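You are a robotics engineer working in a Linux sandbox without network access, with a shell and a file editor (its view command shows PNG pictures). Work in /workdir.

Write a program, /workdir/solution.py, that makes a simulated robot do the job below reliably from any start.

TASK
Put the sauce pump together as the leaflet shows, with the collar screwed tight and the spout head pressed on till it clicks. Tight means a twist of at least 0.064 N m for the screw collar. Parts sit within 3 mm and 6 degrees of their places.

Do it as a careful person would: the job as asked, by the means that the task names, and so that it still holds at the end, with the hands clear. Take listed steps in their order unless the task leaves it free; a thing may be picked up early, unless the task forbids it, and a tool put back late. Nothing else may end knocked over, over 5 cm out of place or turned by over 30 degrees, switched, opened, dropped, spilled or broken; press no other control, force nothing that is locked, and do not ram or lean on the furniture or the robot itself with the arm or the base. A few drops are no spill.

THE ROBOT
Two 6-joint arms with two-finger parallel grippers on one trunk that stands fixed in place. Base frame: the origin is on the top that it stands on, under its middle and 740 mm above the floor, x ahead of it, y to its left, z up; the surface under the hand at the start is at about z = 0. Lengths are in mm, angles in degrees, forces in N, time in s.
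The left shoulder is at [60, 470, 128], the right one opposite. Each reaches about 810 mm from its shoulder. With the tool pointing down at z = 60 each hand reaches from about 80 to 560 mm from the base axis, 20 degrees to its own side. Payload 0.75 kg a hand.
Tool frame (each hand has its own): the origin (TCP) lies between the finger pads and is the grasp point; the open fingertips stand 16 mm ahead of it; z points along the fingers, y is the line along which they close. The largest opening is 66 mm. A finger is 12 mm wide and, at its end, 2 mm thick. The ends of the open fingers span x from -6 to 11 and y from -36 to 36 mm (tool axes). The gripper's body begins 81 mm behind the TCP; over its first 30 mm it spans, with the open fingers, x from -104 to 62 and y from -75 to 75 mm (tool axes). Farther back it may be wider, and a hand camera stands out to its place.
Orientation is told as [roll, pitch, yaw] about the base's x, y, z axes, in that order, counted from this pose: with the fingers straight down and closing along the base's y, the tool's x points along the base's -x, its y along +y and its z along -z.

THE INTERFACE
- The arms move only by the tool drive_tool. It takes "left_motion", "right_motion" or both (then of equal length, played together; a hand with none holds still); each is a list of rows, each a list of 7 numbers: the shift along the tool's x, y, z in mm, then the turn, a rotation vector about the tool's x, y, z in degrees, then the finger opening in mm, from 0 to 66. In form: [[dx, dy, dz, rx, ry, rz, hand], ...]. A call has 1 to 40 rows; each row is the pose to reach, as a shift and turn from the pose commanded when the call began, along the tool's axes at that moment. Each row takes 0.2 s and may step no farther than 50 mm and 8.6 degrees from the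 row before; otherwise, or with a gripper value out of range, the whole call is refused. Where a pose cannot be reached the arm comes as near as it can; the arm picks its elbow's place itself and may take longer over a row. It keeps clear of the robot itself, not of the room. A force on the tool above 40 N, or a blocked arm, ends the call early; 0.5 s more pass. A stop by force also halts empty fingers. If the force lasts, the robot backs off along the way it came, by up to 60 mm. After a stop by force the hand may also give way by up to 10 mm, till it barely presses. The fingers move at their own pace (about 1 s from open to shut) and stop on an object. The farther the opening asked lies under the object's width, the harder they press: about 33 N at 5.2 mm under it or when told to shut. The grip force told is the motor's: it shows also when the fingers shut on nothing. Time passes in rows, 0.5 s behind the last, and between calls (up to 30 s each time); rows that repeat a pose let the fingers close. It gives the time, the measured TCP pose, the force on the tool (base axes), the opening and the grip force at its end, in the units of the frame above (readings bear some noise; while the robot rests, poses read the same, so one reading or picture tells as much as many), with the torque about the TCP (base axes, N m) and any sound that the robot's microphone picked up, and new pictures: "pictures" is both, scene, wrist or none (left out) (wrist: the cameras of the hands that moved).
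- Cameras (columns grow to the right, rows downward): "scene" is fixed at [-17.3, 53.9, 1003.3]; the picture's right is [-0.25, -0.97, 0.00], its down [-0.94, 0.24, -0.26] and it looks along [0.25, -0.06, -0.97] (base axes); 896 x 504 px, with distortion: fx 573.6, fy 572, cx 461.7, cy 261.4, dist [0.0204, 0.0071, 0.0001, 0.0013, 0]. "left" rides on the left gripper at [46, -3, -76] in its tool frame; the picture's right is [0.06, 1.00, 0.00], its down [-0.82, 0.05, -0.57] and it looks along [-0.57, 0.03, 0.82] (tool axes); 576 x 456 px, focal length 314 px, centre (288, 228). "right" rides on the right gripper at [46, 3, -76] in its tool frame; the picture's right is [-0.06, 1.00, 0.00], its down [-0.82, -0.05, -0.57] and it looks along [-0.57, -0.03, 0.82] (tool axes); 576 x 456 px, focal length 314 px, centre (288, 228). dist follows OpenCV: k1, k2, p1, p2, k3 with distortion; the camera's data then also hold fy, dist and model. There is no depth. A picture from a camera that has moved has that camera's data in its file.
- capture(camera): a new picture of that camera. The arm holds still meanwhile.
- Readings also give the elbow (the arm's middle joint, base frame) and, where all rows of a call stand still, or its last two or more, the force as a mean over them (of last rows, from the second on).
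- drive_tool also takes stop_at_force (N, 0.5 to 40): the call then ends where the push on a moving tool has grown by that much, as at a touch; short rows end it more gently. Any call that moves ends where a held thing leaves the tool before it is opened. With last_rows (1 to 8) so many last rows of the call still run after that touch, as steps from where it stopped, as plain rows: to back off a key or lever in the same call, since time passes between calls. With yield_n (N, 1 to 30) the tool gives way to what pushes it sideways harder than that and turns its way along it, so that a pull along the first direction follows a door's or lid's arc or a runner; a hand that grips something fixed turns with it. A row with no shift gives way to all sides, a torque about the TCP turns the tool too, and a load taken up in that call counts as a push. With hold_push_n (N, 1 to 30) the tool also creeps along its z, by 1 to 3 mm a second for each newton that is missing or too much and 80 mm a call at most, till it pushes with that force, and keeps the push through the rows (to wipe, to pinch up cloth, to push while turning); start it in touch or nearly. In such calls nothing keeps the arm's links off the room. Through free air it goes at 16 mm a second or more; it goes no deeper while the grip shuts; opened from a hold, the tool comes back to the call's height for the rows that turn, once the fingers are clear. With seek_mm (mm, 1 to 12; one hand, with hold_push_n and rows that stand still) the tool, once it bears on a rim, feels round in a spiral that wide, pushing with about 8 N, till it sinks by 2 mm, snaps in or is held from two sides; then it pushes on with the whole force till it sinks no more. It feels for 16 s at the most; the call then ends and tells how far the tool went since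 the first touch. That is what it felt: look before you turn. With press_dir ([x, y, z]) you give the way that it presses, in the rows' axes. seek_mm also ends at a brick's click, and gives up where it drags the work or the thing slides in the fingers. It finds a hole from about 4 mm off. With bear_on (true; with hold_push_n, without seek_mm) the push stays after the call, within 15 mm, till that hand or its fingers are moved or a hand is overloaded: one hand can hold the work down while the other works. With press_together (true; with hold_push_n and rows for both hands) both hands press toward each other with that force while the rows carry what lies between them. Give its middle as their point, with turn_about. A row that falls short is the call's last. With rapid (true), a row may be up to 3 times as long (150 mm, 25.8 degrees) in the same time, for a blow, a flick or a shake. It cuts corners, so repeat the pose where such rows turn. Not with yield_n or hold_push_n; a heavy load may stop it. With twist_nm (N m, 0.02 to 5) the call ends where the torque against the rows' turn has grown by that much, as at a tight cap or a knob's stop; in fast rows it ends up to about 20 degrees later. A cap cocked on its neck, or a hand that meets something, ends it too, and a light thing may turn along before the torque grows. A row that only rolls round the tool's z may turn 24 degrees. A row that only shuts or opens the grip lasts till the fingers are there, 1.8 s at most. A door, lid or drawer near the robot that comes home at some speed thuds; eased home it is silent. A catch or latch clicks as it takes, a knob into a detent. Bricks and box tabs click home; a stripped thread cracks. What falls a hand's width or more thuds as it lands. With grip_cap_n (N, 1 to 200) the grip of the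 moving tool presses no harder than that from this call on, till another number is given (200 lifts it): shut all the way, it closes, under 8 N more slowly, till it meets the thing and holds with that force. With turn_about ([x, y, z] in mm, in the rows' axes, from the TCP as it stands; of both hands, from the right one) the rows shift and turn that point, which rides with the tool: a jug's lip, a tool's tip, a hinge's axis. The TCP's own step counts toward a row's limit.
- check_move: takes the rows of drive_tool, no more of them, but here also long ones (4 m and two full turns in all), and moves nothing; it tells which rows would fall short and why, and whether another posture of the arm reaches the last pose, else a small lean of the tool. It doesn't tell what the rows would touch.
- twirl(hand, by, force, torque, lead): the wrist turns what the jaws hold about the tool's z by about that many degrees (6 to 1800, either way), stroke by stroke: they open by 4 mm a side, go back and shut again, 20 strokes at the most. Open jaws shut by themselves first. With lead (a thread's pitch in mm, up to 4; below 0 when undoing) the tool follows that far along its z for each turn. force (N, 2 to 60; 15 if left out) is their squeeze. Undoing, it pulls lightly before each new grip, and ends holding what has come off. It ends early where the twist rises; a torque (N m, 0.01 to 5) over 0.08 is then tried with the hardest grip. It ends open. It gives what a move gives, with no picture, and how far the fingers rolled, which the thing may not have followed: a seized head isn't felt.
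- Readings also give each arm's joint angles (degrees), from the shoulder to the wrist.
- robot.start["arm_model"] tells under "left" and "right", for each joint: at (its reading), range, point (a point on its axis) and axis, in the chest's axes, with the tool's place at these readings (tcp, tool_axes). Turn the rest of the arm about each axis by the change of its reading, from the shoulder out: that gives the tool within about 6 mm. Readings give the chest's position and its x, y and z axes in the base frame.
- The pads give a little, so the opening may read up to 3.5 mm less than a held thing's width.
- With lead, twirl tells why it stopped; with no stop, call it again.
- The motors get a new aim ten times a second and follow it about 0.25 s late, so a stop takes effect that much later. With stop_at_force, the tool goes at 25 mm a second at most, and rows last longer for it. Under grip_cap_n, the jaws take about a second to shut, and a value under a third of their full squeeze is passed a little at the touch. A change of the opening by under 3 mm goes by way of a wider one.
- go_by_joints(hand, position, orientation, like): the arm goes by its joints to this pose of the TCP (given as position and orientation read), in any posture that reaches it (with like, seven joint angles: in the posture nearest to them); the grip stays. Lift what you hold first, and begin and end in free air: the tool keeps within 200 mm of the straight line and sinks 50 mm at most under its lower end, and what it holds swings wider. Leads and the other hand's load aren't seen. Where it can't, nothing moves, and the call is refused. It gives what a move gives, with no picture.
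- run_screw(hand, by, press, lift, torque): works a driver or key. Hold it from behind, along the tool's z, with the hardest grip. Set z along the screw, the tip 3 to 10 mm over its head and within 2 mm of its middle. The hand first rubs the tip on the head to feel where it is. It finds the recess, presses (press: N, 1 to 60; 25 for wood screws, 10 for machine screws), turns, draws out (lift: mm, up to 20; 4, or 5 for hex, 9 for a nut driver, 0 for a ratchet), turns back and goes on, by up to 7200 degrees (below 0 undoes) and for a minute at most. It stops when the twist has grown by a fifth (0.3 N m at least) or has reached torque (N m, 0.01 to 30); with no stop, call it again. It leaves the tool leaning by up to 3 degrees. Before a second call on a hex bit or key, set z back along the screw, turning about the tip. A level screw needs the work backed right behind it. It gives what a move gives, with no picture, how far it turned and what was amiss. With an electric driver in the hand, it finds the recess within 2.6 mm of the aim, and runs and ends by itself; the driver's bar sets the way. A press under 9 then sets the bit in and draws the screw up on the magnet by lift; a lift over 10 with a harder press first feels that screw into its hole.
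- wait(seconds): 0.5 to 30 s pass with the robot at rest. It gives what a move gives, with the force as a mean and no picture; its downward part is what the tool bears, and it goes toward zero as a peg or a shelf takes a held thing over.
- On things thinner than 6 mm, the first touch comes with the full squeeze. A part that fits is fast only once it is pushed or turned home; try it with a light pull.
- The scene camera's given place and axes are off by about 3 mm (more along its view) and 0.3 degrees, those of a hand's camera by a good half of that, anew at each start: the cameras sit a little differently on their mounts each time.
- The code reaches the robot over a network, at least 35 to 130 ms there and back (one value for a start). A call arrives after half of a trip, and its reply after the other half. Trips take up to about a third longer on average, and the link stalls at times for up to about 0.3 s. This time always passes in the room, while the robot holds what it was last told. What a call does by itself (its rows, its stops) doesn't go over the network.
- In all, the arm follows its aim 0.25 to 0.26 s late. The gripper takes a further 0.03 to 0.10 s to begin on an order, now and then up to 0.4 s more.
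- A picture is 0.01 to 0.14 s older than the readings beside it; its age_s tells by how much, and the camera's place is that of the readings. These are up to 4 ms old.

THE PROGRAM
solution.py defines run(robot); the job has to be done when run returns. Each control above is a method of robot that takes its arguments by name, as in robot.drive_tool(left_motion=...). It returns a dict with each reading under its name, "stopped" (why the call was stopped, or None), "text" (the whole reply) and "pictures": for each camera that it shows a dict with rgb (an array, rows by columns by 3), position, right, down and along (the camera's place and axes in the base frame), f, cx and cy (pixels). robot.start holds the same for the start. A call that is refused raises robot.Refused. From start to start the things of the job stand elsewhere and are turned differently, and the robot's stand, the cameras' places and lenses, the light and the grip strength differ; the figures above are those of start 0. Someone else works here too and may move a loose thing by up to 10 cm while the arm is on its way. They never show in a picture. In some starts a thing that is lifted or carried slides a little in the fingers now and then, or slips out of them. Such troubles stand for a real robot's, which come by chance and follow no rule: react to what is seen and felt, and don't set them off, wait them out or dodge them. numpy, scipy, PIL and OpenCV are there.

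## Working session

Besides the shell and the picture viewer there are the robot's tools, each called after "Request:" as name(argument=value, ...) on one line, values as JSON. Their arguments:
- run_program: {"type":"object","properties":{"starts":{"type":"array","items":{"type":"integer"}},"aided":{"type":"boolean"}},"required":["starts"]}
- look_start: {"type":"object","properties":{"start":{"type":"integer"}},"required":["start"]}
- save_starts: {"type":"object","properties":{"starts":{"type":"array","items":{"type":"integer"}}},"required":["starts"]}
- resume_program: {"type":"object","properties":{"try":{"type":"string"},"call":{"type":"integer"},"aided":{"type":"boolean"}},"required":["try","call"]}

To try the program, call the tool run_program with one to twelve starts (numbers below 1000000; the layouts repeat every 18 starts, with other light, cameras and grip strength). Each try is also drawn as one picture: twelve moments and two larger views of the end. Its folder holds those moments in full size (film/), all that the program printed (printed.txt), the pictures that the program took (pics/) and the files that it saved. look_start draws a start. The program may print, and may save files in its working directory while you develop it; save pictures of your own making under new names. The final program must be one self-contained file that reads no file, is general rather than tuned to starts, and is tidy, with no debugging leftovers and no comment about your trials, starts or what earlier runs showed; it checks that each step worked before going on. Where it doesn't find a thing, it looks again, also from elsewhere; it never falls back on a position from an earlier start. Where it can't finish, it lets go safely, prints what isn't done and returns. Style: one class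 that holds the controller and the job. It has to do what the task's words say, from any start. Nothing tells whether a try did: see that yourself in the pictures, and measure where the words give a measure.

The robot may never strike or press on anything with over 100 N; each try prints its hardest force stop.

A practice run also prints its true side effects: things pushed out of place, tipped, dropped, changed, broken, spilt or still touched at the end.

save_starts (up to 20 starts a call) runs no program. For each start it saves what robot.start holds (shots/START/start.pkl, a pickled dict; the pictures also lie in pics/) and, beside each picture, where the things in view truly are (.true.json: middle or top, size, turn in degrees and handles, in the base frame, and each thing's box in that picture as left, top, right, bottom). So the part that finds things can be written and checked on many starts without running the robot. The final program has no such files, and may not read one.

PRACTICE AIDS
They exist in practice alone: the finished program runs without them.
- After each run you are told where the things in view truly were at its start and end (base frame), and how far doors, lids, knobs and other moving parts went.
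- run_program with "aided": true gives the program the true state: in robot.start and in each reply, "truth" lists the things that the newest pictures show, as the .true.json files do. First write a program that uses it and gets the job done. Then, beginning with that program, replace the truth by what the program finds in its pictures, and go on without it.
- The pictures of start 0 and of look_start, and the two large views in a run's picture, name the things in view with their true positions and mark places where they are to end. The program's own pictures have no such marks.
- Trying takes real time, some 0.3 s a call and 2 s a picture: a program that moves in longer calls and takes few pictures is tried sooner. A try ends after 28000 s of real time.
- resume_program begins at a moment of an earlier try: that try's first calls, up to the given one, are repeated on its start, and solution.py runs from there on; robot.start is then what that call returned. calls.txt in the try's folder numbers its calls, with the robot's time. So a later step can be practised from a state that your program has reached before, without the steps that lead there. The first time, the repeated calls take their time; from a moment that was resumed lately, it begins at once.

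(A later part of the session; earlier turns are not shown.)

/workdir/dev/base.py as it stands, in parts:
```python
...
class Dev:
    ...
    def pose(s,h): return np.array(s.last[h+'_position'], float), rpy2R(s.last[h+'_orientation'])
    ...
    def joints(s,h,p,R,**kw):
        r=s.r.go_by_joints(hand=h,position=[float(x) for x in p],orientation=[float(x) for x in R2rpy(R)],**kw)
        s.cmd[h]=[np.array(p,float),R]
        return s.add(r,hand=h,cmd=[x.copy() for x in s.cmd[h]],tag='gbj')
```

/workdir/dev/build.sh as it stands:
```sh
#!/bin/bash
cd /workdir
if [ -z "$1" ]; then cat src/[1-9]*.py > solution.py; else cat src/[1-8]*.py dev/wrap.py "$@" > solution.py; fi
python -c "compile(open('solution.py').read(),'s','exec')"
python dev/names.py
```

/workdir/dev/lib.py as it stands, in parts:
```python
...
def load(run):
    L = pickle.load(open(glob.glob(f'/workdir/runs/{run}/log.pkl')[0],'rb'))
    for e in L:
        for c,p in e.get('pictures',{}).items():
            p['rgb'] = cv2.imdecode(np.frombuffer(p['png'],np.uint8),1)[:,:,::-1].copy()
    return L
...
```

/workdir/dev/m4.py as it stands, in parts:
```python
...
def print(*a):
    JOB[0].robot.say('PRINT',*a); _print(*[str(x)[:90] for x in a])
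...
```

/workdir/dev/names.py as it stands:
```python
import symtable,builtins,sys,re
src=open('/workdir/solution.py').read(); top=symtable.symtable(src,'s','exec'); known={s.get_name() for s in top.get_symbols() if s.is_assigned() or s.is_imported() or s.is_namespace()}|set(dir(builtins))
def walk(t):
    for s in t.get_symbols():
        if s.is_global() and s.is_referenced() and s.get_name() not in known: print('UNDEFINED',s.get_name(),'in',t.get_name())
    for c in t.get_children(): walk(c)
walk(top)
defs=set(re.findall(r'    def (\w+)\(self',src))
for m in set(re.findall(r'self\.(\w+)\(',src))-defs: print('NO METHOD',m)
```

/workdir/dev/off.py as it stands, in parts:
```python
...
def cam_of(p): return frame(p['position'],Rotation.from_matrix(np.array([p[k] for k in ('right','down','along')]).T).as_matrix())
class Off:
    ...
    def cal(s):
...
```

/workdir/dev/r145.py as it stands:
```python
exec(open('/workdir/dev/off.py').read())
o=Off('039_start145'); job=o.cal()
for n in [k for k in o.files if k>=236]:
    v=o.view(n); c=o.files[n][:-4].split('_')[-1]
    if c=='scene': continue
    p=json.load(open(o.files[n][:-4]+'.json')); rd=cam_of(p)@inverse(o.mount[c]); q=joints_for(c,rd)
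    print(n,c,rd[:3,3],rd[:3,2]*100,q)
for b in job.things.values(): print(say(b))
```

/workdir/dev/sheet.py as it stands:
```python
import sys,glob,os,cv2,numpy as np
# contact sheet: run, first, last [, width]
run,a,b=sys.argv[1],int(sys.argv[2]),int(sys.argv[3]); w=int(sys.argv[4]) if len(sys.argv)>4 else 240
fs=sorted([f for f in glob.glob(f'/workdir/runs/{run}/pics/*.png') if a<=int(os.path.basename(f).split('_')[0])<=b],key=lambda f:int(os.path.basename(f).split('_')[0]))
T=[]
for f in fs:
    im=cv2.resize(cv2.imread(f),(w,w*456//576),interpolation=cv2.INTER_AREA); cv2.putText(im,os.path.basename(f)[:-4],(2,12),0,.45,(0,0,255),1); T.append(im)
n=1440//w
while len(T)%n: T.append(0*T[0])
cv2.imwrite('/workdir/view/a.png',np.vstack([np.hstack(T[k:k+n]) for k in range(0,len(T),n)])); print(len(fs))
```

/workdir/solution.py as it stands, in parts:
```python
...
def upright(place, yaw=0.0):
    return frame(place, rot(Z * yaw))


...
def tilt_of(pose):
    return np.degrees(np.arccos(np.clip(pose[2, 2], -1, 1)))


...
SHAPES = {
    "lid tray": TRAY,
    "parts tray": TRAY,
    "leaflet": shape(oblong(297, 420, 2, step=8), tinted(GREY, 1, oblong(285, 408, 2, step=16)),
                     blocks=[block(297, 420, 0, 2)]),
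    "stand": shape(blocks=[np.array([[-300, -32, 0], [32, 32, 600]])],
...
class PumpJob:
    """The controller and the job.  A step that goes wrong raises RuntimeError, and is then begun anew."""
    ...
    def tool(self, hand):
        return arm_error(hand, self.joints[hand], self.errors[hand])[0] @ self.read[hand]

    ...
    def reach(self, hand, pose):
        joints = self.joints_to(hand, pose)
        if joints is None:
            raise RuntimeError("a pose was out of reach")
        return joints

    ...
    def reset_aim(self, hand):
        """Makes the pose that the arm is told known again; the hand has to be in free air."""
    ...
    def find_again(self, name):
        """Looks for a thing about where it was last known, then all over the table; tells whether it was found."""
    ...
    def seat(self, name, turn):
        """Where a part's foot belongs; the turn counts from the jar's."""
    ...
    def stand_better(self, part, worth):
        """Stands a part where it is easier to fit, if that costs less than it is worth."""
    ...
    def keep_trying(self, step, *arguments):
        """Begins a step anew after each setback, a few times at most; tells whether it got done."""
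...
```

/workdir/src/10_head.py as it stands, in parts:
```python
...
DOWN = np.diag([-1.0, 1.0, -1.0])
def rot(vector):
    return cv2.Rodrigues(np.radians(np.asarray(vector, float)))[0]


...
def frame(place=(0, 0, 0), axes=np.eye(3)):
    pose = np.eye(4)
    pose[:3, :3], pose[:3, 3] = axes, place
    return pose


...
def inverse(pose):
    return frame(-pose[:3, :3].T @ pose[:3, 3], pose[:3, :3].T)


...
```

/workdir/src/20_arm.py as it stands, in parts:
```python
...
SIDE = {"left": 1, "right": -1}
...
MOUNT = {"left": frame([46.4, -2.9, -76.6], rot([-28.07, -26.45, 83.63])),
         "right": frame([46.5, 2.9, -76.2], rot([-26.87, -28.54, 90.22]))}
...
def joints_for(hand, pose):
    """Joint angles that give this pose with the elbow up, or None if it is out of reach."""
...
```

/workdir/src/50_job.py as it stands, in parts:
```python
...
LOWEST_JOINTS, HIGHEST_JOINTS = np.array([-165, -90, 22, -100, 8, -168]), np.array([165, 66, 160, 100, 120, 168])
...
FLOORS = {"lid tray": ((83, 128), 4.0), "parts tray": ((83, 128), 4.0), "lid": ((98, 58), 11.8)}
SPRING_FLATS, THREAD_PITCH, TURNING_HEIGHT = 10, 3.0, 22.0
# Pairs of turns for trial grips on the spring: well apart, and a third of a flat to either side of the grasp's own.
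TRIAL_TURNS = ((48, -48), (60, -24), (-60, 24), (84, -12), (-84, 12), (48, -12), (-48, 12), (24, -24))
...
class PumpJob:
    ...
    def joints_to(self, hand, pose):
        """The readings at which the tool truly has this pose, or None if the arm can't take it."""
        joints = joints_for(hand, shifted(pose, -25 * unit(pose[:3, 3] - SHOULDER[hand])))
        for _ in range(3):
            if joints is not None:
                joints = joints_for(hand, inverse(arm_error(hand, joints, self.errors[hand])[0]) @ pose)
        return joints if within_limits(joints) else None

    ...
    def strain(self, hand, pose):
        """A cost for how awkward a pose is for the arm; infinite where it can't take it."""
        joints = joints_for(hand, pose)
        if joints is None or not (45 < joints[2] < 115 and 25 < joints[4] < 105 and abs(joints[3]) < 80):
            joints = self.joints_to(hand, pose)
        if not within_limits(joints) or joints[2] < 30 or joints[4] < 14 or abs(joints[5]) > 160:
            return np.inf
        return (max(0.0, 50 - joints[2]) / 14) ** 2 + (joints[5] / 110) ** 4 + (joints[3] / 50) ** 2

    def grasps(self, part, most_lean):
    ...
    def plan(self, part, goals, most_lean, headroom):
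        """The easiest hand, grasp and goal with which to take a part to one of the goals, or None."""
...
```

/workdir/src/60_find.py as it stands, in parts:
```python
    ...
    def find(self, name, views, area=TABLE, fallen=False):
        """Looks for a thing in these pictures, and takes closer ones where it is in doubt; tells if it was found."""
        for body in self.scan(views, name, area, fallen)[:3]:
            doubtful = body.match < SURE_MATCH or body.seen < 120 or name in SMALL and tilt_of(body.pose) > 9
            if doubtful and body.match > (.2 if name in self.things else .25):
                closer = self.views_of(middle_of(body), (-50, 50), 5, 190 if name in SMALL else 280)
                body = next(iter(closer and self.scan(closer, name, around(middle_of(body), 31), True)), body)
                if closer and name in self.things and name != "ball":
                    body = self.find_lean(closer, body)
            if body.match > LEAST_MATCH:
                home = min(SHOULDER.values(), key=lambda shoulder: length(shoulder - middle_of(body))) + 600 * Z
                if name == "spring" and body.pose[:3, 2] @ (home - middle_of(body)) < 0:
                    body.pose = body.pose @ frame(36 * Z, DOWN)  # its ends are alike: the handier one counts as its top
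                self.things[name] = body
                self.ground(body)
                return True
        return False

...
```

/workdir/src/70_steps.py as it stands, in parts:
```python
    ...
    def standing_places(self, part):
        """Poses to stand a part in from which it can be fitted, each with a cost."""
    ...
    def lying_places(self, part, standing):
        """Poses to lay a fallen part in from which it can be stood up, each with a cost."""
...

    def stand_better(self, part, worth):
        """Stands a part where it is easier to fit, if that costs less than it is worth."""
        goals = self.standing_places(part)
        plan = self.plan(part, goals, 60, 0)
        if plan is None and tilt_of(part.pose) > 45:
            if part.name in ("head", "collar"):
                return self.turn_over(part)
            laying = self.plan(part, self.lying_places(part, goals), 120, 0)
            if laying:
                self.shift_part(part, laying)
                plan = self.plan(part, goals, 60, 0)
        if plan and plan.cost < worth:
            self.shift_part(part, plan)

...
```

```bash
cd /workdir && export OMP_NUM_THREADS=1 && cat >> dev/r145.py <<'E'
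for j in o.start['arm_model']['right']['joints'] if 'joints' in o.start['arm_model']['right'] else o.start['arm_model']['right'].items(): print(j)
E
python dev/r145.py | tail -12 | cut -c1-600; python dev/sheet.py 039_start145 277 310 360; cat dev/wrap.py; cat dev/r135.py; cat dev/hk_spring.py
```

```text
head [ 340.3 -159.6   -0.5] yaw-153.4 tilt0.0 [0. 0.] m0.58 s1333
barrel [  70.3 -272.2    0. ] yaw-0.0 tilt0.0 [0. 0.] m0.58 s379
plunger [300.6 103.    0. ] yaw0.0 tilt0.0 [0. 0.] m0.63 s868
spring [ 166.9 -250.3    0. ] yaw-0.0 tilt0.0 [0. 0.] m0.53 s452
ball [131.1 -36.2   8.9] yaw1.1 tilt0.0 [0. 0.] m0.51 s277
('at', [6.55, -20.58, 0.0, 95.93, -0.17, 105.3, 6.42])
('range', [[-175.0, 175.0], [-104.0, 70.0], [0.0, 0.0], [2.0, 178.0], [-175.0, 175.0], [-105.0, 126.0], [-175.0, 175.0]])
('point', [[60.0, -470.0, -48.0], [60.0, -470.0, 0.0], [60.0, -470.0, 0.0], [10.6, -475.7, 301.8], [202.8, -453.6, 352.4], [299.0, -442.6, 377.7], [297.8, -443.0, 272.9]])
('axis', [[0.0, 0.0, 1.0], [-0.114, 0.9935, 0.0], [0.0, 0.0, 0.0], [-0.114, 0.9935, 0.0], [0.9612, 0.1103, 0.2529], [-0.1133, 0.9936, -0.0028], [-0.0109, -0.0041, -0.9999]])
('slides', [False, False, False, False, False, False, False])
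('tcp', [296.9, -443.4, 177.9])
('tool_axes', [[-0.9999, -0.0006, 0.0101], [-0.0006, 1.0, -0.0041], [-0.0101, -0.0041, -0.9999]])
8
# ---------------------------------------------------------------- DEV
import pickle, time, os, sys, traceback, glob
np.set_printoptions(precision=2, suppress=True, linewidth=200)
TN={'sauce jar':'jar','pump lid':'lid','pump barrel':'barrel','valve ball':'ball','pump spring':'spring','plunger':'plunger','screw collar':'collar','spout head':'head','green parts tray':'parts tray','green lid tray':'lid tray'}
def true_pose(t):
    n=TN[t['name']]; p=np.array([*t['centre'][:2],t['foot_top_z'][0]]); yaw=t['yaw']
    if n=='head':
        yaw-=90; p[:2]-=27.5*np.array([np.cos(np.radians(yaw)),np.sin(np.radians(yaw))])
    return upright(p,yaw)
class Spy:
    def __init__(s,robot):
        s.r=robot; s.n=0; s.truth={}; s.Refused=robot.Refused; s.start=robot.start; s.f=open('log.pkl','wb'); s.t=open('dev.txt','w'); s.put('start',{},robot.start)
    def put(s,name,kw,r):
        e={k:v for k,v in r.items() if k!='pictures'}; e['call']=name; e['kw']=kw; e['n']=s.n
        e['pictures']={c:{**{k:v for k,v in p.items() if k!='rgb'},'png':cv2.imencode('.png',np.asarray(p['rgb'])[:,:,::-1])[1].tobytes()} for c,p in (r.get('pictures') or {}).items()}
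        for t in r.get('truth') or []: s.truth[TN.get(t['name'],t['name'])]=t
        pickle.dump(e,s.f); s.f.flush()
        extra=[l for l in r.get('text','').split('\n') if not l.startswith(('left','right','time_s','chest','hardest press','stops so far','taken')) and l.strip()]
        if extra and name!='start': s.say('  >>',name,' | '.join(extra)[:400])
    def say(s,*a): s.t.write(" ".join(map(str,(s.n,*a)))+"\n"); s.t.flush()
    def __getattr__(s,name):
        f=getattr(s.r,name)
        def call(**kw):
            r=f(**kw); s.n+=1; s.put(name,kw,r); return r
        return call
def dots(im,uv,col=(255,0,255),sc=1,org=(0,0),r=8):
    for u,v in uv:
        if abs(u)<3000 and abs(v)<3000: cv2.circle(im,(int(round(((u-org[0]+.5)*sc-.5)*8)),int(round(((v-org[1]+.5)*sc-.5)*8))),r,col,-1,cv2.LINE_AA,3)
def snap(job,v,bodies,tag,others=None):
    im=cv2.resize(v.rgb,None,fx=2,fy=2,interpolation=cv2.INTER_CUBIC)
    for b,col in zip(bodies,[(255,0,255),(0,255,255)]*9):
        rows,pl,n=seen_edges(v,b,job.solids() if others is None else others); dots(im,pl[in_sight(v,pl)&(rows[:,9]>0)],col,2)
    os.makedirs('ov',exist_ok=True); cv2.imwrite(f'ov/{job.robot.n:04d}_{tag}.jpg',im[:,:,::-1],[1,88])
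def checkpoint(job,tag):
    pickle.dump(({k:v for k,v in job.__dict__.items() if k!='robot'},job.robot.truth),open(f'ck_{tag}.pkl','wb')); job.robot.say('CHECKPOINT',tag)
def restore(job,path):
    d,t=pickle.load(open(path,'rb')); job.__dict__.update(d); job.robot.truth={**t,**job.robot.truth}; job.note(job.robot.start)
    for b in job.things.values(): b.shape=SHAPES[b.name]
@safe
def run(job):
    robot=job.robot
    if robot.start['time_s']>1000:
        _print('heard:',robot.start.get('heard'),'| force',robot.start['left_ft_force'],'z',robot.start['left_position'][2])
        for k in range(2):
            r=robot.drive_tool(left_motion=[[0,0,2.5,0,0,0,0]]*3,pictures='none'); _print('more:',r.get('heard'),r['left_ft_force'],r['left_position'][2])
        robot.drive_tool(left_motion=[[0,0,-8,0,0,0,0]]*3+[[0,0,-8,0,0,0,50]]*5+[[0,0,-z,0,0,0,50] for z in (20,35,50)],pictures='both')
        return
    job.errors,job.things,job.fixtures=pickle.load(open('/workdir/runs/036_start135/off.pkl','rb'))
    for b in (*job.things.values(),*job.fixtures.values()): b.shape=SHAPES[b.name]
    lid=job.things['lid']; lid.pose=shifted(job.seat('lid',0),22*Z); lid.lost=True; job.reset_aim('left'); job.reset_aim('right')
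    _print(job.keep_trying(job.fit,'lid'))
import copy
DATA=[]; _ch=PumpJob.check_hold
def ch(s,p,v):
    if p.name=='spring':
        w=copy.copy(v); w.maps=None; rgb=w.rgb; w.rgb=cv2.imencode('.png',rgb)[1]; w.free=np.packbits(w.free)
        DATA.append(Record(run=RUN,n=s.robot.n,who=sys._getframe(1).f_code.co_name,view=w,part=copy.copy(p),others=[copy.copy(b) for b in s.solids() if b is not p],errors=s.errors,truth=s.robot.now.get(p.name)))
    _ch(s,p,v)
PumpJob.check_hold=ch
_f=PumpJob.is_seated
def seated_(s,p):
    if p.name=='spring' and DATA: raise End
    return _f(s,p)
PumpJob.is_seated=seated_
def finish(): pickle.dump(DATA,open(f'/tmp/hold_S{RUN}.pkl','wb')); out(RUN,len(DATA),end='; ')
```

View /workdir/view/a.png

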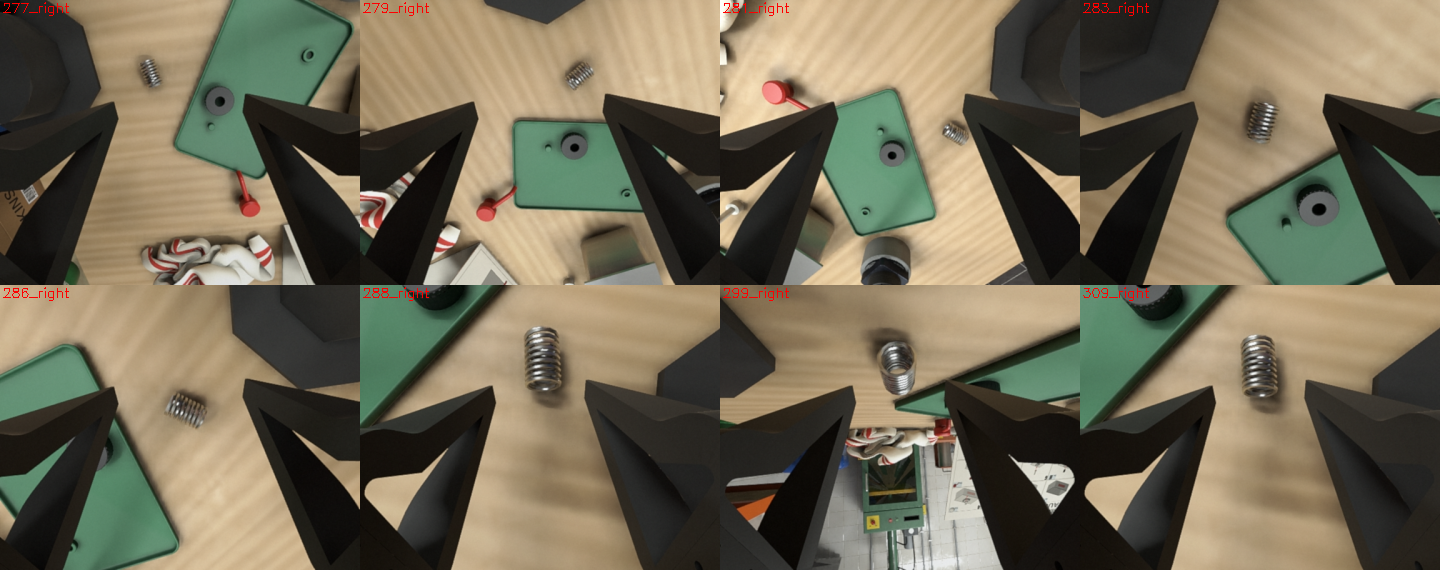

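```bash
cd /workdir && cat > dev/r145b.py <<'E'

import pickle, traceback
np.set_printoptions(precision=1, suppress=True, linewidth=200)
class Spy:
    def __init__(s, robot):
        s.r, s.n, s.Refused, s.start = robot, 0, robot.Refused, robot.start
    def __getattr__(s, name):
        f = getattr(s.r, name)
        def call(**kw):
            r = f(**kw); s.n += 1
            extra = [l for l in r.get('text', '').split('\n') if not l.startswith(('left', 'right', 'time_s', 'chest', 'hardest press', 'stops so far', 'taken')) and l.strip()]
            if extra: print(s.n, '>>', name, r.get('time_s'), 'stopped', r.get('stopped'), ' | '.join(extra)[:500], '| keys', [k for k in r if not k.startswith(('left', 'right'))])
            return r
        return call
def setup(robot):
    job = PumpJob(Spy(robot))
    job.errors, job.things, job.fixtures = pickle.load(open('/workdir/runs/039_start145/off.pkl', 'rb'))
    for b in (*job.things.values(), *job.fixtures.values()): b.shape = SHAPES[b.name]
    for name in ('lid', 'barrel', 'ball'):
        job.things[name].pose = job.seat(name, 0); job.built.append(name)
    job.things['plunger'].pose = upright([300.6, 103, 0])
    job.things['spring'].lost = True
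    job.reset_aim('left'); job.reset_aim('right')
    return job
E
cat > dev/r145c.py <<'E'
def run(robot):
    job = setup(robot)
    try:
        job.find_again('spring'); sp = job.things['spring']; print(sp.pose, sp.match)
        _s = job.settle
        def settle(hand, pose, tol=.5):
            print('settle to', pose[:3, 3], job.reach(hand, pose), 'from', job.tool(hand)[:3, 3], job.joints[hand], job.reply[hand + '_elbow'])
            rows = [[0, 0, z, 0, 0, 0, job.opening[hand]] for z in (5, 10, 15, 20, 30, 45)]
            print('check', job.robot.r.check_move(**{hand + '_motion': rows}).get('text'))
            try: _s(hand, pose, tol)
            finally: print('  now', job.tool(hand)[:3, 3], job.joints[hand], job.reply[hand + '_ft_force'])
        job.settle = settle
        _d = job.drive
        def drive(hand, commands, *a, **k):
            r = _d(hand, commands, *a, **k); print('   drive', len(commands), r['time_s'], job.tool(hand)[:3, 3], job.joints[hand], 'cmd', commands[-1], r[hand + '_ft_force']); return r
        job.drive = drive
        job.stand_better(sp, np.inf)
    except Exception:
        traceback.print_exc(file=__import__('sys').stdout)
E
cat src/[1-8]*.py dev/r145b.py dev/r145c.py > solution.py && python -c "compile(open('solution.py').read(),'s','exec')"
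```

```text
(no output)
```

Request:
resume_program(try="039_start145", call=247)

```text
start 145: the program ran to its end; ended at 554 s after 21 calls; force stops 0; side effects: none; picture: runs/041_start145/film.png
truly, at the start (base frame, mm): sauce jar middle [185.0, 103.0, 43.0], turned -94.0 degrees; pump lid middle [226.0, 318.0, 19.0], turned -21.0 degrees; pump barrel middle [74.0, -273.0, 51.0], turned -108.0 degrees; valve ball middle [135.0, -38.0, 18.0], turned -109.0 degrees; pump spring middle [170.0, -252.0, 18.0], turned -98.0 degrees; plunger middle [304.0, 103.0, 43.0], turned 149.0 degrees; screw collar middle [232.0, -160.0, 13.0], turned 75.0 degrees; spout head middle [319.0, -173.0, 17.0], turned -63.0 degrees; teal t-shirt middle [282.0, 583.0, 44.0], its own corners (two of the hem, then the upper outer ends) [[188.0, 575.0, 3.0], [292.0, 601.0, 2.0], [201.0, 454.0, 12.0], [213.0, 642.0, 1.0]], the middle of its top edge [392.0, 551.0, 5.0], 12% lying open; box of nitrile gloves middle [380.0, -800.0, 241.0], turned 90.0 degrees; glass cloth middle [477.0, -257.0, 27.0], its own corners [[439.0, -300.0, 1.0], [448.0, -386.0, 6.0], [512.0, -285.0, 1.0], [422.0, -140.0, 11.0]], 17% lying open; green lid tray middle [200.0, 320.0, 5.0], turned -90.0 degrees; sauce pump leaflet middle [505.0, 121.0, 133.0], turned -90.0 degrees; box of nitrile gloves middle [520.0, -800.0, 241.0], turned 90.0 degrees
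truly, at the end (base frame, mm): sauce jar middle [185.0, 103.0, 43.0], turned -94.0 degrees; pump lid middle [185.0, 103.0, 92.0], turned -94.0 degrees; pump barrel middle [185.0, 104.0, 75.0], turned 86.0 degrees; pump spring middle [94.0, -286.0, 12.0], turned -79.0 degrees; plunger middle [304.0, 103.0, 43.0], turned 149.0 degrees; screw collar middle [148.0, -194.0, 13.0], turned 42.0 degrees; spout head middle [314.0, -165.0, 18.0], turned -79.0 degrees; green parts tray middle [147.0, -139.0, 8.0], turned -121.0 degrees; teal t-shirt middle [282.0, 583.0, 44.0], its own corners (two of the hem, then the upper outer ends) [[188.0, 575.0, 3.0], [292.0, 601.0, 2.0], [201.0, 454.0, 12.0], [213.0, 642.0, 1.0]], the middle of its top edge [392.0, 551.0, 5.0], 12% lying open; green lid tray middle [200.0, 320.0, 5.0], turned -90.0 degrees; glass cloth middle [477.0, -257.0, 27.0], its own corners [[439.0, -300.0, 1.0], [448.0, -386.0, 6.0], [512.0, -285.0, 1.0], [422.0, -140.0, 11.0]], 17% lying open; sauce pump leaflet middle [505.0, 121.0, 133.0], turned -90.0 degrees
[[   0.     0.1   -1.   109.4]
 [   0.    -1.    -0.1 -283.5]
 [  -1.    -0.    -0.    13.8]
 [   0.     0.     0.     1. ]] 0.3897079669156459
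   drive 14 542.6 [  56.1 -287.8   58.6] [123.4 -12.7 146.9 -33.   64.8 -46.9] cmd [123.3 -12.3 146.9 -33.5  64.2 -46.5] [0.5, -0.2, 2.7]
   drive 1 543.4 [  56.1 -287.9   58.5] [123.4 -12.7 146.9 -33.   64.8 -46.9] cmd [123.3 -12.3 146.9 -33.5  64.2 -46.5] [-0.7, 0.5, 1.7]
settle to [  67.3 -287.7   31.4] [125.6  -4.7 150.1 -40.5  60.4 -38.8] from [  56.1 -287.9   58.5] [123.4 -12.7 146.9 -33.   64.8 -46.9] [64.1, -477.1, 434.2]
check every row is in reach
   drive 10 545.4 [  61.1 -283.6   38.5] [125.9  -6.7 149.1 -39.4  61.2 -39.1] cmd [125.6  -5.  150.1 -40.5  60.1 -38.8] [-1.5, 3.6, 5.2]
   drive 8 546.6 [  60.  -283.7   38.5] [126.7  -6.3 149.1 -39.8  61.4 -37.8] cmd [125.4  -3.5 151.  -41.5  59.4 -38.5] [-2.5, 1.3, 5.6]
   drive 8 548.5 [  61.2 -282.4   38.3] [126.3  -6.4 149.3 -40.3  60.9 -37.6] cmd [124.8  -3.5 151.6 -42.   58.8 -39.1] [-2.8, 3.0, 4.8]
   drive 8 550.7 [  63.2 -281.9   38.7] [125.8  -6.6 149.4 -40.4  60.9 -38.5] cmd [124.4  -3.5 151.6 -42.   58.6 -39.8] [-3.5, 3.7, 2.0]
   drive 8 552.9 [  65.4 -281.9   38.6] [125.1  -6.7 149.4 -40.4  60.8 -39.1] cmd [124.3  -3.5 151.6 -42.   58.6 -40. ] [-1.7, 2.4, 3.6]
  now [  66.5 -284.3   43.1] [125.1  -7.7 149.2 -39.7  62.2 -40.5] [-0.3, 0.8, -4.8]
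Traceback (most recent call last):
  File "solution.py", line 1960, in run
    job.stand_better(sp, np.inf)
    ~~~~~~~~~~~~~~~~^^^^^^^^^^^^
  File "solution.py", line 1596, in stand_better
    self.shift_part(part, plan)
    ~~~~~~~~~~~~~~~^^^^^^^^^^^^
  File "solution.py", line 1581, in shift_part
    self.take(part, plan)
    ~~~~~~~~~^^^^^^^^^^^^
  File "solution.py", line 1451, in take
    self.pinch(part, plan)
    ~~~~~~~~~~^^^^^^^^^^^^
  File "solution.py", line 1425, in pinch
    self.settle(hand, backed(part.pose @ plan.grasp, 22), 1.5)
    ~~~~~~~~~~~^^^^^^^^^^^^^^^^^^^^^^^^^^^^^^^^^^^^^^^^^^^^^^^
  File "solution.py", line 1953, in settle
    try: _s(hand, pose, tol)
         ~~^^^^^^^^^^^^^^^^^
  File "solution.py", line 972, in settle
    raise RuntimeError("the hand didn't get to its pose")
RuntimeError: the hand didn't get to its pose
```

```bash
cd /workdir && cp old/solution_039.py solution.py && ls runs/041_start145 runs/041_start145/film && grep -n -i -A6 "stand" src/30_shapes.py | head -50
```

```text
runs/041_start145:
calls.txt
film
film.png
pics
printed.txt
solution.py

runs/041_start145/film:
00_0s.png
01_27s.png
02_46s.png
03_72s.png
04_125s.png
05_161s.png
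06_189s.png
07_244s.png
08_311s.png
09_386s.png
10_452s.png
11_554s.png
131:    "stand": shape(blocks=[np.array([[-300, -32, 0], [32, 32, 600]])],
132-                   rods=[rod(50, 0, 70),
133-                         *(rod(radius, place * [1, 1, 0], place * [1, 1, 0] + height * Z)
134-                           for place in SHOULDER.values() for radius, height in ((102, 22), (58, 175)))]),
135-    "jar": shape(oblong(189.4, 109.2, 85.3, 14, FROM_BRIGHT, step=5), oblong(186.2, 106, 85.3, 12, FROM_DARK, step=5),
136-                 tinted(GREY, 1, oblong(150, 70, 85, step=15)), blocks=[block(188, 108, 0, 84)]),
137-    "label": shape(tinted(RED, 1, *(line([x, -55, 34], [x, -55, 57]) for x in range(-42, 43, 7)))),
```

View /workdir/runs/041_start145/film.png

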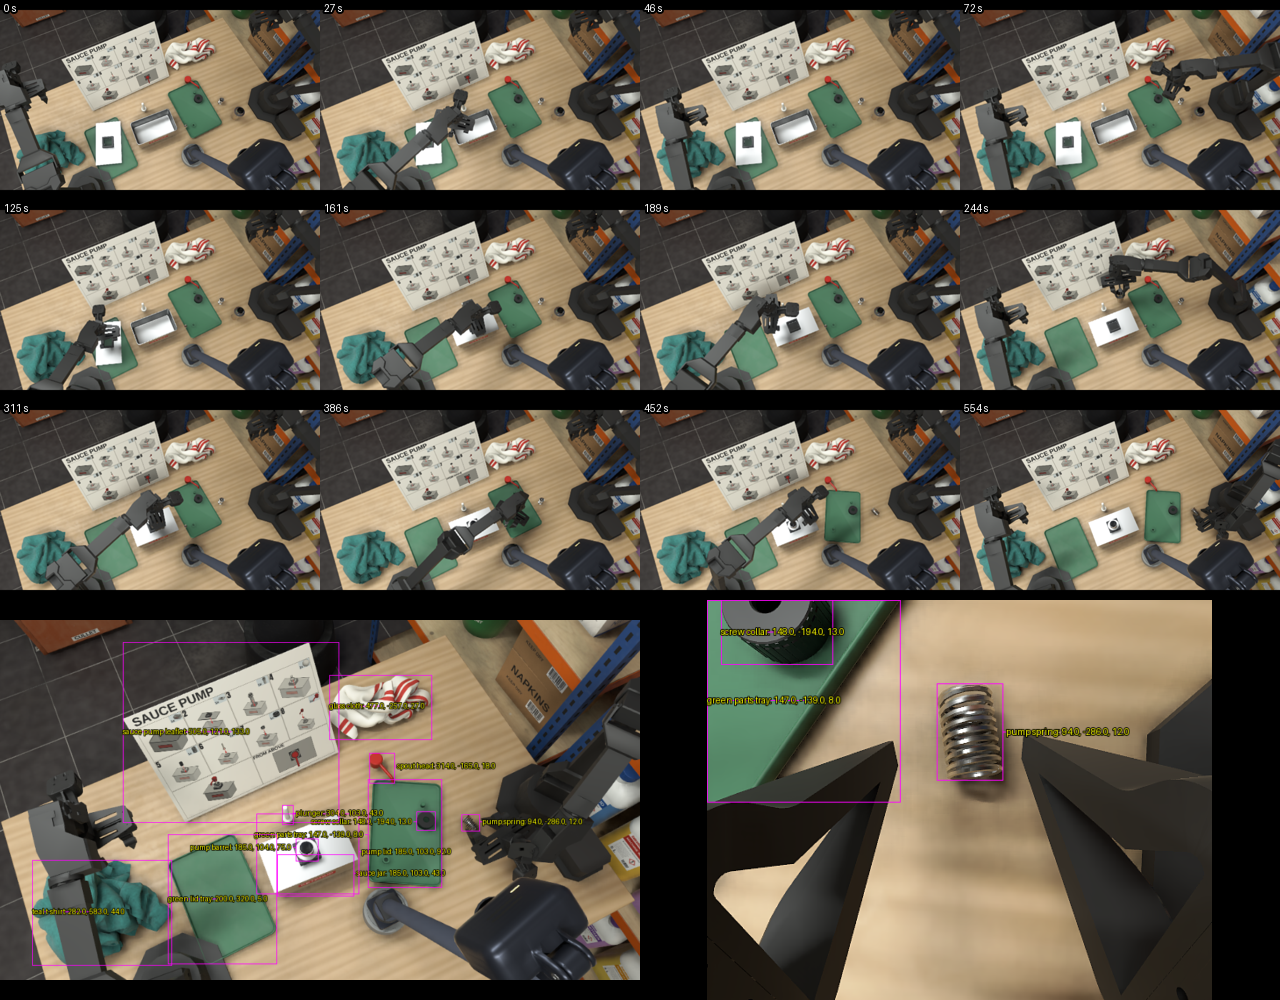

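```bash
cd /workdir && export OMP_NUM_THREADS=1 && cat > dev/elb.py <<'E'
exec(open('/workdir/dev/off.py').read())
R=[]
for D in sorted(glob.glob('/workdir/runs/03[2-9]_start*')):
    for f in glob.glob(D+'/pics/*.json'):
        c=f[:-5].split('_')[-1]
        if c not in SIDE: continue
        p=json.load(open(f)); rd=cam_of(p)@inverse(MOUNT[c]); q=joints_for(c,rd)
        if q is not None and q[2]>140: R.append((q[2],os.path.basename(D),os.path.basename(f)[:-5],q,rd[:3,3]))
R.sort(key=lambda r:-r[0]); print(len(R))
for r in R[:40]: print(r[1:])
E
timeout 100 python dev/elb.py
```

```text
91
('034_start117', '382_right', array([ 92.7, -12. , 150. ,  -2.3,  55.1,  -8.6]), array([  59.4, -318.4,   16.5]))
('039_start145', '363_right', array([136.8,  -3.9, 148.5, -41.4,  70.1, 146.9]), array([  45. , -285.5,   49.8]))
('032_start101', '262_right', array([  73.7,  -14.1,  148.5,   13.3,   51.6, -117.2]), array([  76.3, -286.2,   28. ]))
('039_start145', '288_right', array([136.1,  -5.5, 148.4, -39.9,  68.2, -35.7]), array([  40. , -285.5,   48.1]))
('039_start145', '309_right', array([136.6,  -4.7, 148.4, -40.3,  69.7, -34.1]), array([  42.6, -287. ,   49.7]))
('039_start145', '299_right', array([136.6,  -3.8, 148.2, -41. ,  70.1, 146.1]), array([  44.2, -285.3,   49.8]))
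('039_start145', '331_right', array([136.9,  -4.5, 148.1, -40.6,  70. , -34. ]), array([  41.8, -285.5,   50.6]))
('039_start145', '320_right', array([136.8,  -3. , 148. , -41.5,  70.7, 147.3]), array([  45.1, -284.7,   50. ]))
('039_start145', '342_right', array([137.3,  -3.5, 147.9, -40.9,  71.1, 146.8]), array([  43.2, -286.1,   51.4]))
('039_start145', '352_right', array([136.2,  -4.3, 147.8, -40.1,  69.5, -34.2]), array([  40.9, -284.8,   49.2]))
('034_start117', '375_right', array([ 93. , -15.1, 147.3,  -1.8,  60.7,  -9.1]), array([  57.5, -313. ,   36.9]))
('034_start117', '385_right', array([ 92.6, -18.5, 147. ,  -1.7,  64.1,  -9.2]), array([  58.5, -317.4,   49.6]))
('039_start141', '065_left', array([ 58.6, -15.2, 147. ,   0.1,  46.7,  53.6]), array([167.9, 292.5,  33.5]))
('032_start109', '298_right', array([ 62. , -13.7, 146.9,   4.6,  33.7, -27.2]), array([ 169.8, -244.4,   33.7]))
('032_start105', '067_left', array([ 59. , -14.9, 146.8,  -0.1,  47. ,  54.4]), array([167.2, 292.1,  33.4]))
('034_start119', '755_right', array([  72.1,  -18.3,  146.8,   12.3,   57.3, -114.7]), array([  81. , -288.4,   49. ]))
('032_start101', '247_right', array([  72. ,  -18.4,  146.7,   12.5,   57.5, -115.1]), array([  81. , -288. ,   49.9]))
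('034_start123', '069_left', array([ 58.9, -15. , 146.6,  -0.2,  47.1,  54. ]), array([168.2, 291.6,  34.3]))
('039_start137', '248_right', array([ 97.1, -18. , 146.6, -14.8,  57.8, 121.4]), array([  80.7, -286.5,   50.4]))
('032_start111', '449_right', array([ 54.2,  -7.9, 145.7,  11.6,  27.6, -31. ]), array([ 203.4, -239.2,   19.1]))
('032_start109', '284_right', array([ 59.8, -16.8, 145.2,   7.3,  40.5, -40.6]), array([ 169.1, -250. ,   51.3]))
('036_start127', '275_right', array([ 59.7, -16.7, 145.1,   7.3,  40.4, -40.7]), array([ 169.8, -249.7,   51.1]))
('034_start117', '372_right', array([ 93.6, -17.9, 145.1,  -1.9,  65.8,  -8.4]), array([  56.1, -311.1,   56. ]))
('039_start141', '061_left', array([ 58.7, -18.8, 144.9,  -0.2,  52.4,  53.8]), array([168.1, 293.2,  54.8]))
('032_start101', '265_right', array([  73.9,  -19.8,  144.9,   11.8,   60.4, -115.2]), array([  76.5, -284.1,   62.4]))
('032_start105', '061_left', array([ 58.7, -19. , 144.8,  -0.1,  52.5,  54.1]), array([168.1, 292.5,  56. ]))
('034_start123', '066_left', array([ 58.5, -18.6, 144.8,  -0.1,  52.4,  53.3]), array([168.8, 293.1,  54.5]))
('032_start111', '445_right', array([ 53.2, -12.7, 144.7,  10. ,  33.5, -30.2]), array([ 204.1, -245.3,   41. ]))
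('032_start102', '066_left', array([ 43.5, -12. , 144.7,  12. ,  55. ,  37.5]), array([175.9, 313. ,  35.2]))
('032_start111', '442_right', array([ 52.6, -18. , 144.6,   9.9,  38. , -30.7]), array([ 200.2, -251.8,   61.4]))
('034_start120', '066_left', array([ 43.8, -11.6, 144.5,  11.6,  54.7,  38.3]), array([177.2, 312.5,  34.1]))
('039_start138', '066_left', array([ 43.4, -11.7, 144.5,  11.9,  54.7,  37.5]), array([178. , 312.3,  34.8]))
('034_start119', '771_right', array([  74.4,  -19. ,  144.4,   11.6,   59.6, -113.9]), array([  77. , -280. ,   61.1]))
('032_start111', '065_left', array([ 49.2, -12.7, 144. ,  -2. ,  50.7,  49.9]), array([201.5, 314.3,  36.3]))
('039_start147', '067_left', array([ 49.9, -12.2, 144. ,  -2.1,  50.9,  50.5]), array([199. , 313.6,  34.3]))
('032_start109', '302_right', array([ 62.1, -19.2, 144. ,   3.8,  41.8, -26.2]), array([ 169.6, -244.2,   66.1]))
('039_start141', '068_left', array([ 59. , -20.3, 143.9,  -0.4,  54.5,  53.9]), array([168.2, 291.9,  64.6]))
('032_start105', '071_left', array([ 58.7, -20.2, 143.9,  -0.2,  54.8,  54. ]), array([168.1, 293.4,  64. ]))
('036_start129', '071_left', array([ 49.6, -12. , 143.9,  -2.2,  50.5,  50. ]), array([201.5, 313. ,  34.3]))
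('032_start101', '244_right', array([  70.6,  -22.4,  143.8,   11.6,   62.9, -114.3]), array([  87.2, -285. ,   75.7]))
```

```bash
cd /workdir && export OMP_NUM_THREADS=1 && cat > dev/p145.py <<'E'
exec(open('/workdir/dev/off.py').read())
import time
o=Off('039_start145'); job=o.cal()
for name in ('lid','barrel','ball'):
    job.things[name].pose=job.seat(name,0); job.built.append(name)
sp=job.things['spring']; sp.pose=frame([109.4,-283.5,13.8],rot(Z*8)@np.array([[0,0,-1.],[0,-1,0],[-1,0,0]]))
for cap in (160,148):
  HIGHEST_JOINTS[2]=cap
  for flip in (0,1):
    t=time.time()
    if flip: sp.pose=sp.pose@frame(36*Z,DOWN)
    goals=job.standing_places(sp); p=job.plan(sp,goals,60,0)
    print(cap,flip,'stand',p and (p.cost,p.hand,job.joints_to(p.hand,sp.pose@p.grasp)))
    if p is None:
        p=job.plan(sp,job.lying_places(sp,goals),120,0); print('   lay',p and (p.cost,p.hand,job.joints_to(p.hand,sp.pose@p.grasp),(sp.pose@p.grasp)[:3,2]),time.time()-t)
  sp.pose=sp.pose@frame(36*Z,DOWN)
E
timeout 200 python dev/p145.py
```

```text
160 0 stand (np.float64(16.926189006704888), 'right', array([127.3,   2.4, 151.5, -47. ,  60.1, -29.9]))
160 1 stand (np.float64(15.89950972422211), 'right', array([ 49.2,  11.2, 136.9,  27.1,  70.5,  18. ]))
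148 0 stand (np.float64(21.14564012740739), 'right', array([122.9,   7.8, 144.8, -40.1,  65.8, -47.3]))
148 1 stand (np.float64(15.89950972422211), 'right', array([ 49.2,  11.2, 136.9,  27.1,  70.5,  18. ]))
```

```bash
cd /workdir && python - <<'E'
import re
p='src/70_steps.py'; s=open(p).read()
old='''        goals = self.standing_places(part)
        plan = self.plan(part, goals, 60, 0)
'''
new='''        goals = self.standing_places(part)
        if part.name == "spring" and tilt_of(part.pose) > 75:
            self.choose_top(part, goals)
        plan = self.plan(part, goals, 60, 0)
'''
assert s.count(old)==1; s=s.replace(old,new)
old='''    def stand_better(self, part, worth):
'''
new='''    def choose_top(self, spring, goals):
        """Counts that end of a lying spring as its top by which it is easier to stand up; the two are alike."""
        other = Record(name="spring", pose=spring.pose @ END_FOR_END)
        this_way, that_way = (self.plan(one, goals, 60, 0) for one in (spring, other))
        if that_way and (this_way is None or that_way.cost < this_way.cost):
            spring.pose = other.pose

    def stand_better(self, part, worth):
'''
assert s.count(old)==1; s=s.replace(old,new); open(p,'w').write(s)
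p='src/60_find.py'; s=open(p).read()
old='body.pose = body.pose @ frame(36 * Z, DOWN)  # its ends'
assert s.count(old)==1; s=s.replace(old,'body.pose = body.pose @ END_FOR_END  # its ends'); open(p,'w').write(s)
p='src/50_job.py'; s=open(p).read()
old='SPRING_FLATS, THREAD_PITCH, TURNING_HEIGHT = 10, 3.0, 22.0\n'
assert s.count(old)==1; s=s.replace(old,old+'END_FOR_END = frame(36 * Z, DOWN)  # the spring turned over\n')
old='''        return (max(0.0, 50 - joints[2]) / 14) ** 2 + (joints[5] / 110) ** 4 + (joints[3] / 50) ** 2
'''
new='''        stretched, folded = max(0.0, 50 - joints[2]) / 14, max(0.0, joints[2] - 148) / 1.5
        return stretched ** 2 + folded ** 2 + (joints[5] / 110) ** 4 + (joints[3] / 50) ** 2
'''
assert s.count(old)==1; s=s.replace(old,new); open(p,'w').write(s)
E
cat > dev/r145c.py <<'E'
def run(robot):
    job = setup(robot)
    _p = job.pinch
    def pinch(part, plan):
        print('pinch', part.name, part.pose[:3, 3], tilt_of(part.pose), plan.hand, plan.cost, job.joints_to(plan.hand, part.pose @ plan.grasp)); _p(part, plan)
    job.pinch = pinch
    print(job.keep_trying(job.fit, 'spring'))
E
cat src/[1-8]*.py dev/r145b.py dev/r145c.py > solution.py && python -c "compile(open('solution.py').read(),'s','exec')"
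for r in 032 034 036 039; do for d in runs/${r}_start*; do echo -n "$(stat -c %y $d/solution.py | cut -c12-16)/$(stat -c %y $d/printed.txt | cut -c12-16)/$(tail -1 $d/calls.txt | cut -d' ' -f2) "; done; echo; done
```

```text
23:46/00:33/1208.4 23:47/00:27/996.3 23:46/00:26/1001.1 23:46/00:39/1447.2 23:46/00:10/576.3 23:46/00:31/1114.3 23:46/00:28/1055.5 23:46/00:26/963.9 23:47/00:34/1204.3 23:47/00:30/1088.2 23:46/00:38/1395.7 23:47/00:29/1047.7 
01:01/01:33/1033.5 01:01/01:34/1057.2 01:00/01:32/978.7 01:02/01:35/1112.3 01:02/01:33/1000.6 01:02/01:34/1085.0 01:01/01:39/1230.9 01:00/01:54/1570.0 01:00/01:34/1050.5 01:00/01:37/1119.9 01:01/01:34/1104.9 01:02/01:34/1073.7 
02:05/02:41/1013.8 02:03/02:43/1092.7 02:03/02:41/1054.1 02:03/02:42/1081.6 02:05/02:43/1102.5 02:05/02:40/993.9 02:03/02:42/1047.6 02:03/02:42/1113.5 02:03/02:40/1019.9 02:03/02:41/1122.1 02:03/02:44/1153.5 02:04/04:02/3836.1 
04:18/04:52/1196.8 04:17/04:49/1002.1 04:17/04:48/981.3 04:19/04:59/1417.8 04:17/04:50/1093.7 04:18/04:51/1109.9 04:19/04:50/1052.4 04:18/04:51/1096.5 04:18/04:50/1047.3 04:17/04:40/723.4 04:17/04:54/1154.8 04:19/04:51/1067.6 
```

Request:
resume_program(try="039_start145", call=247)

```text
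start 145: the program ran to its end; ended at 683 s after 93 calls; force stops 0; side effects: none; picture: runs/042_start145/film.png
truly, at the start (base frame, mm): sauce jar middle [185.0, 103.0, 43.0], turned -94.0 degrees; pump lid middle [226.0, 318.0, 19.0], turned -21.0 degrees; pump barrel middle [74.0, -273.0, 51.0], turned -108.0 degrees; valve ball middle [135.0, -38.0, 18.0], turned -109.0 degrees; pump spring middle [170.0, -252.0, 18.0], turned -98.0 degrees; plunger middle [304.0, 103.0, 43.0], turned 149.0 degrees; screw collar middle [232.0, -160.0, 13.0], turned 75.0 degrees; spout head middle [319.0, -173.0, 17.0], turned -63.0 degrees; teal t-shirt middle [282.0, 583.0, 44.0], its own corners (two of the hem, then the upper outer ends) [[188.0, 575.0, 3.0], [292.0, 601.0, 2.0], [201.0, 454.0, 12.0], [213.0, 642.0, 1.0]], the middle of its top edge [392.0, 551.0, 5.0], 12% lying open; box of nitrile gloves middle [380.0, -800.0, 241.0], turned 90.0 degrees; glass cloth middle [477.0, -257.0, 27.0], its own corners [[439.0, -300.0, 1.0], [448.0, -386.0, 6.0], [512.0, -285.0, 1.0], [422.0, -140.0, 11.0]], 17% lying open; green lid tray middle [200.0, 320.0, 5.0], turned -90.0 degrees; sauce pump leaflet middle [505.0, 121.0, 133.0], turned -90.0 degrees; box of nitrile gloves middle [520.0, -800.0, 241.0], turned 90.0 degrees
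truly, at the end (base frame, mm): sauce jar middle [185.0, 103.0, 43.0], turned -94.0 degrees; pump lid middle [185.0, 103.0, 92.0], turned -94.0 degrees; pump barrel middle [185.0, 104.0, 75.0], turned 86.0 degrees; valve ball middle [185.0, 104.0, 36.0], turned -81.0 degrees; pump spring middle [185.0, 103.0, 70.0], turned -37.0 degrees; plunger middle [304.0, 103.0, 43.0], turned 149.0 degrees; screw collar middle [148.0, -194.0, 13.0], turned 42.0 degrees; spout head middle [314.0, -165.0, 18.0], turned -79.0 degrees; green parts tray middle [147.0, -139.0, 8.0], turned -121.0 degrees; green lid tray middle [200.0, 320.0, 5.0], turned -90.0 degrees; sauce pump leaflet middle [505.0, 121.0, 133.0], turned -90.0 degrees; glass cloth middle [477.0, -257.0, 27.0], its own corners [[439.0, -300.0, 1.0], [448.0, -386.0, 6.0], [512.0, -285.0, 1.0], [422.0, -140.0, 11.0]], 17% lying open; box of nitrile gloves middle [380.0, -800.0, 241.0], turned 90.0 degrees
pinch spring [  71.9 -289.3   14.1] 92.8564738535997 right 21.98840653709933 [ 56.    3.2 140.   22.6  63.   23.9]
pinch spring [308.1  18.5   1.1] 0.03363449398395043 left 0.695070571519169 [60.9 38.5 69.8  1.  70.3 17.2]
True
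```

```bash
cd /workdir && bash dev/build.sh; awk 'length>120' solution.py; diff old/solution_039.py solution.py; grep -c "wasn't found" runs/0[23]*_start*/printed.txt | grep -v ":0"; export OMP_NUM_THREADS=1; cat > dev/v2.py <<'E'
import glob,json,os,numpy as np,cv2
rows=[]
for s,xy in {137:(191,66),142:(283,118),143:(187,109)}.items():
    fs=[f for f in sorted(glob.glob(f'runs/039_start{s}/pics/*.png'),key=lambda f:int(os.path.basename(f).split('_')[0])) if 'scene' not in f]; T=[]
    for f in fs[20:]:
        j=json.load(open(f[:-4]+'.json'))
        if np.linalg.norm(np.array(j['position'][:2])-xy)<30 and abs(j['position'][2]-251)<14:
            d=np.array([*xy,120])-j['position']; z=d@j['along']; u,v=d@j['right']/z*j['f']+288,d@j['down']/z*j['f']+228
            im=cv2.resize(cv2.getRectSubPix(cv2.imread(f),(120,120),(float(u),float(v))),(150,150),interpolation=cv2.INTER_CUBIC); cv2.putText(im,f'{s} {os.path.basename(f)[:-4]}',(2,12),0,.42,(0,0,255),1); T.append(im)
    T=T[-9:]; rows.append(np.hstack(T+[0*T[0]]*(9-len(T))))
cv2.imwrite('view/a.png',np.vstack(rows))
E
python dev/v2.py
```

```text
705a706
> END_FOR_END = frame(36 * Z, DOWN)  # the spring turned over
1048c1049,1050
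<         return (max(0.0, 50 - joints[2]) / 14) ** 2 + (joints[5] / 110) ** 4 + (joints[3] / 50) ** 2
---
>         stretched, folded = max(0.0, 50 - joints[2]) / 14, max(0.0, joints[2] - 148) / 1.5
>         return stretched ** 2 + folded ** 2 + (joints[5] / 110) ** 4 + (joints[3] / 50) ** 2
1252c1254
<                     body.pose = body.pose @ frame(36 * Z, DOWN)  # its ends are alike: the handier one counts as its top
---
>                     body.pose = body.pose @ END_FOR_END  # its ends are alike: the handier one counts as its top
1583a1586,1592
>     def choose_top(self, spring, goals):
>         """Counts that end of a lying spring as its top by which it is easier to stand up; the two are alike."""
>         other = Record(name="spring", pose=spring.pose @ END_FOR_END)
>         this_way, that_way = (self.plan(one, goals, 60, 0) for one in (spring, other))
>         if that_way and (this_way is None or that_way.cost < this_way.cost):
>             spring.pose = other.pose
> 
1586a1596,1597
>         if part.name == "spring" and tilt_of(part.pose) > 75:
>             self.choose_top(part, goals)
runs/023_start14/printed.txt:1
runs/027_start9/printed.txt:1
runs/028_start13/printed.txt:4
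runs/030_start1/printed.txt:2
runs/030_start7/printed.txt:3
runs/030_start8/printed.txt:2
runs/030_start9/printed.txt:3
runs/031_start12/printed.txt:3
runs/036_start135/printed.txt:7
```

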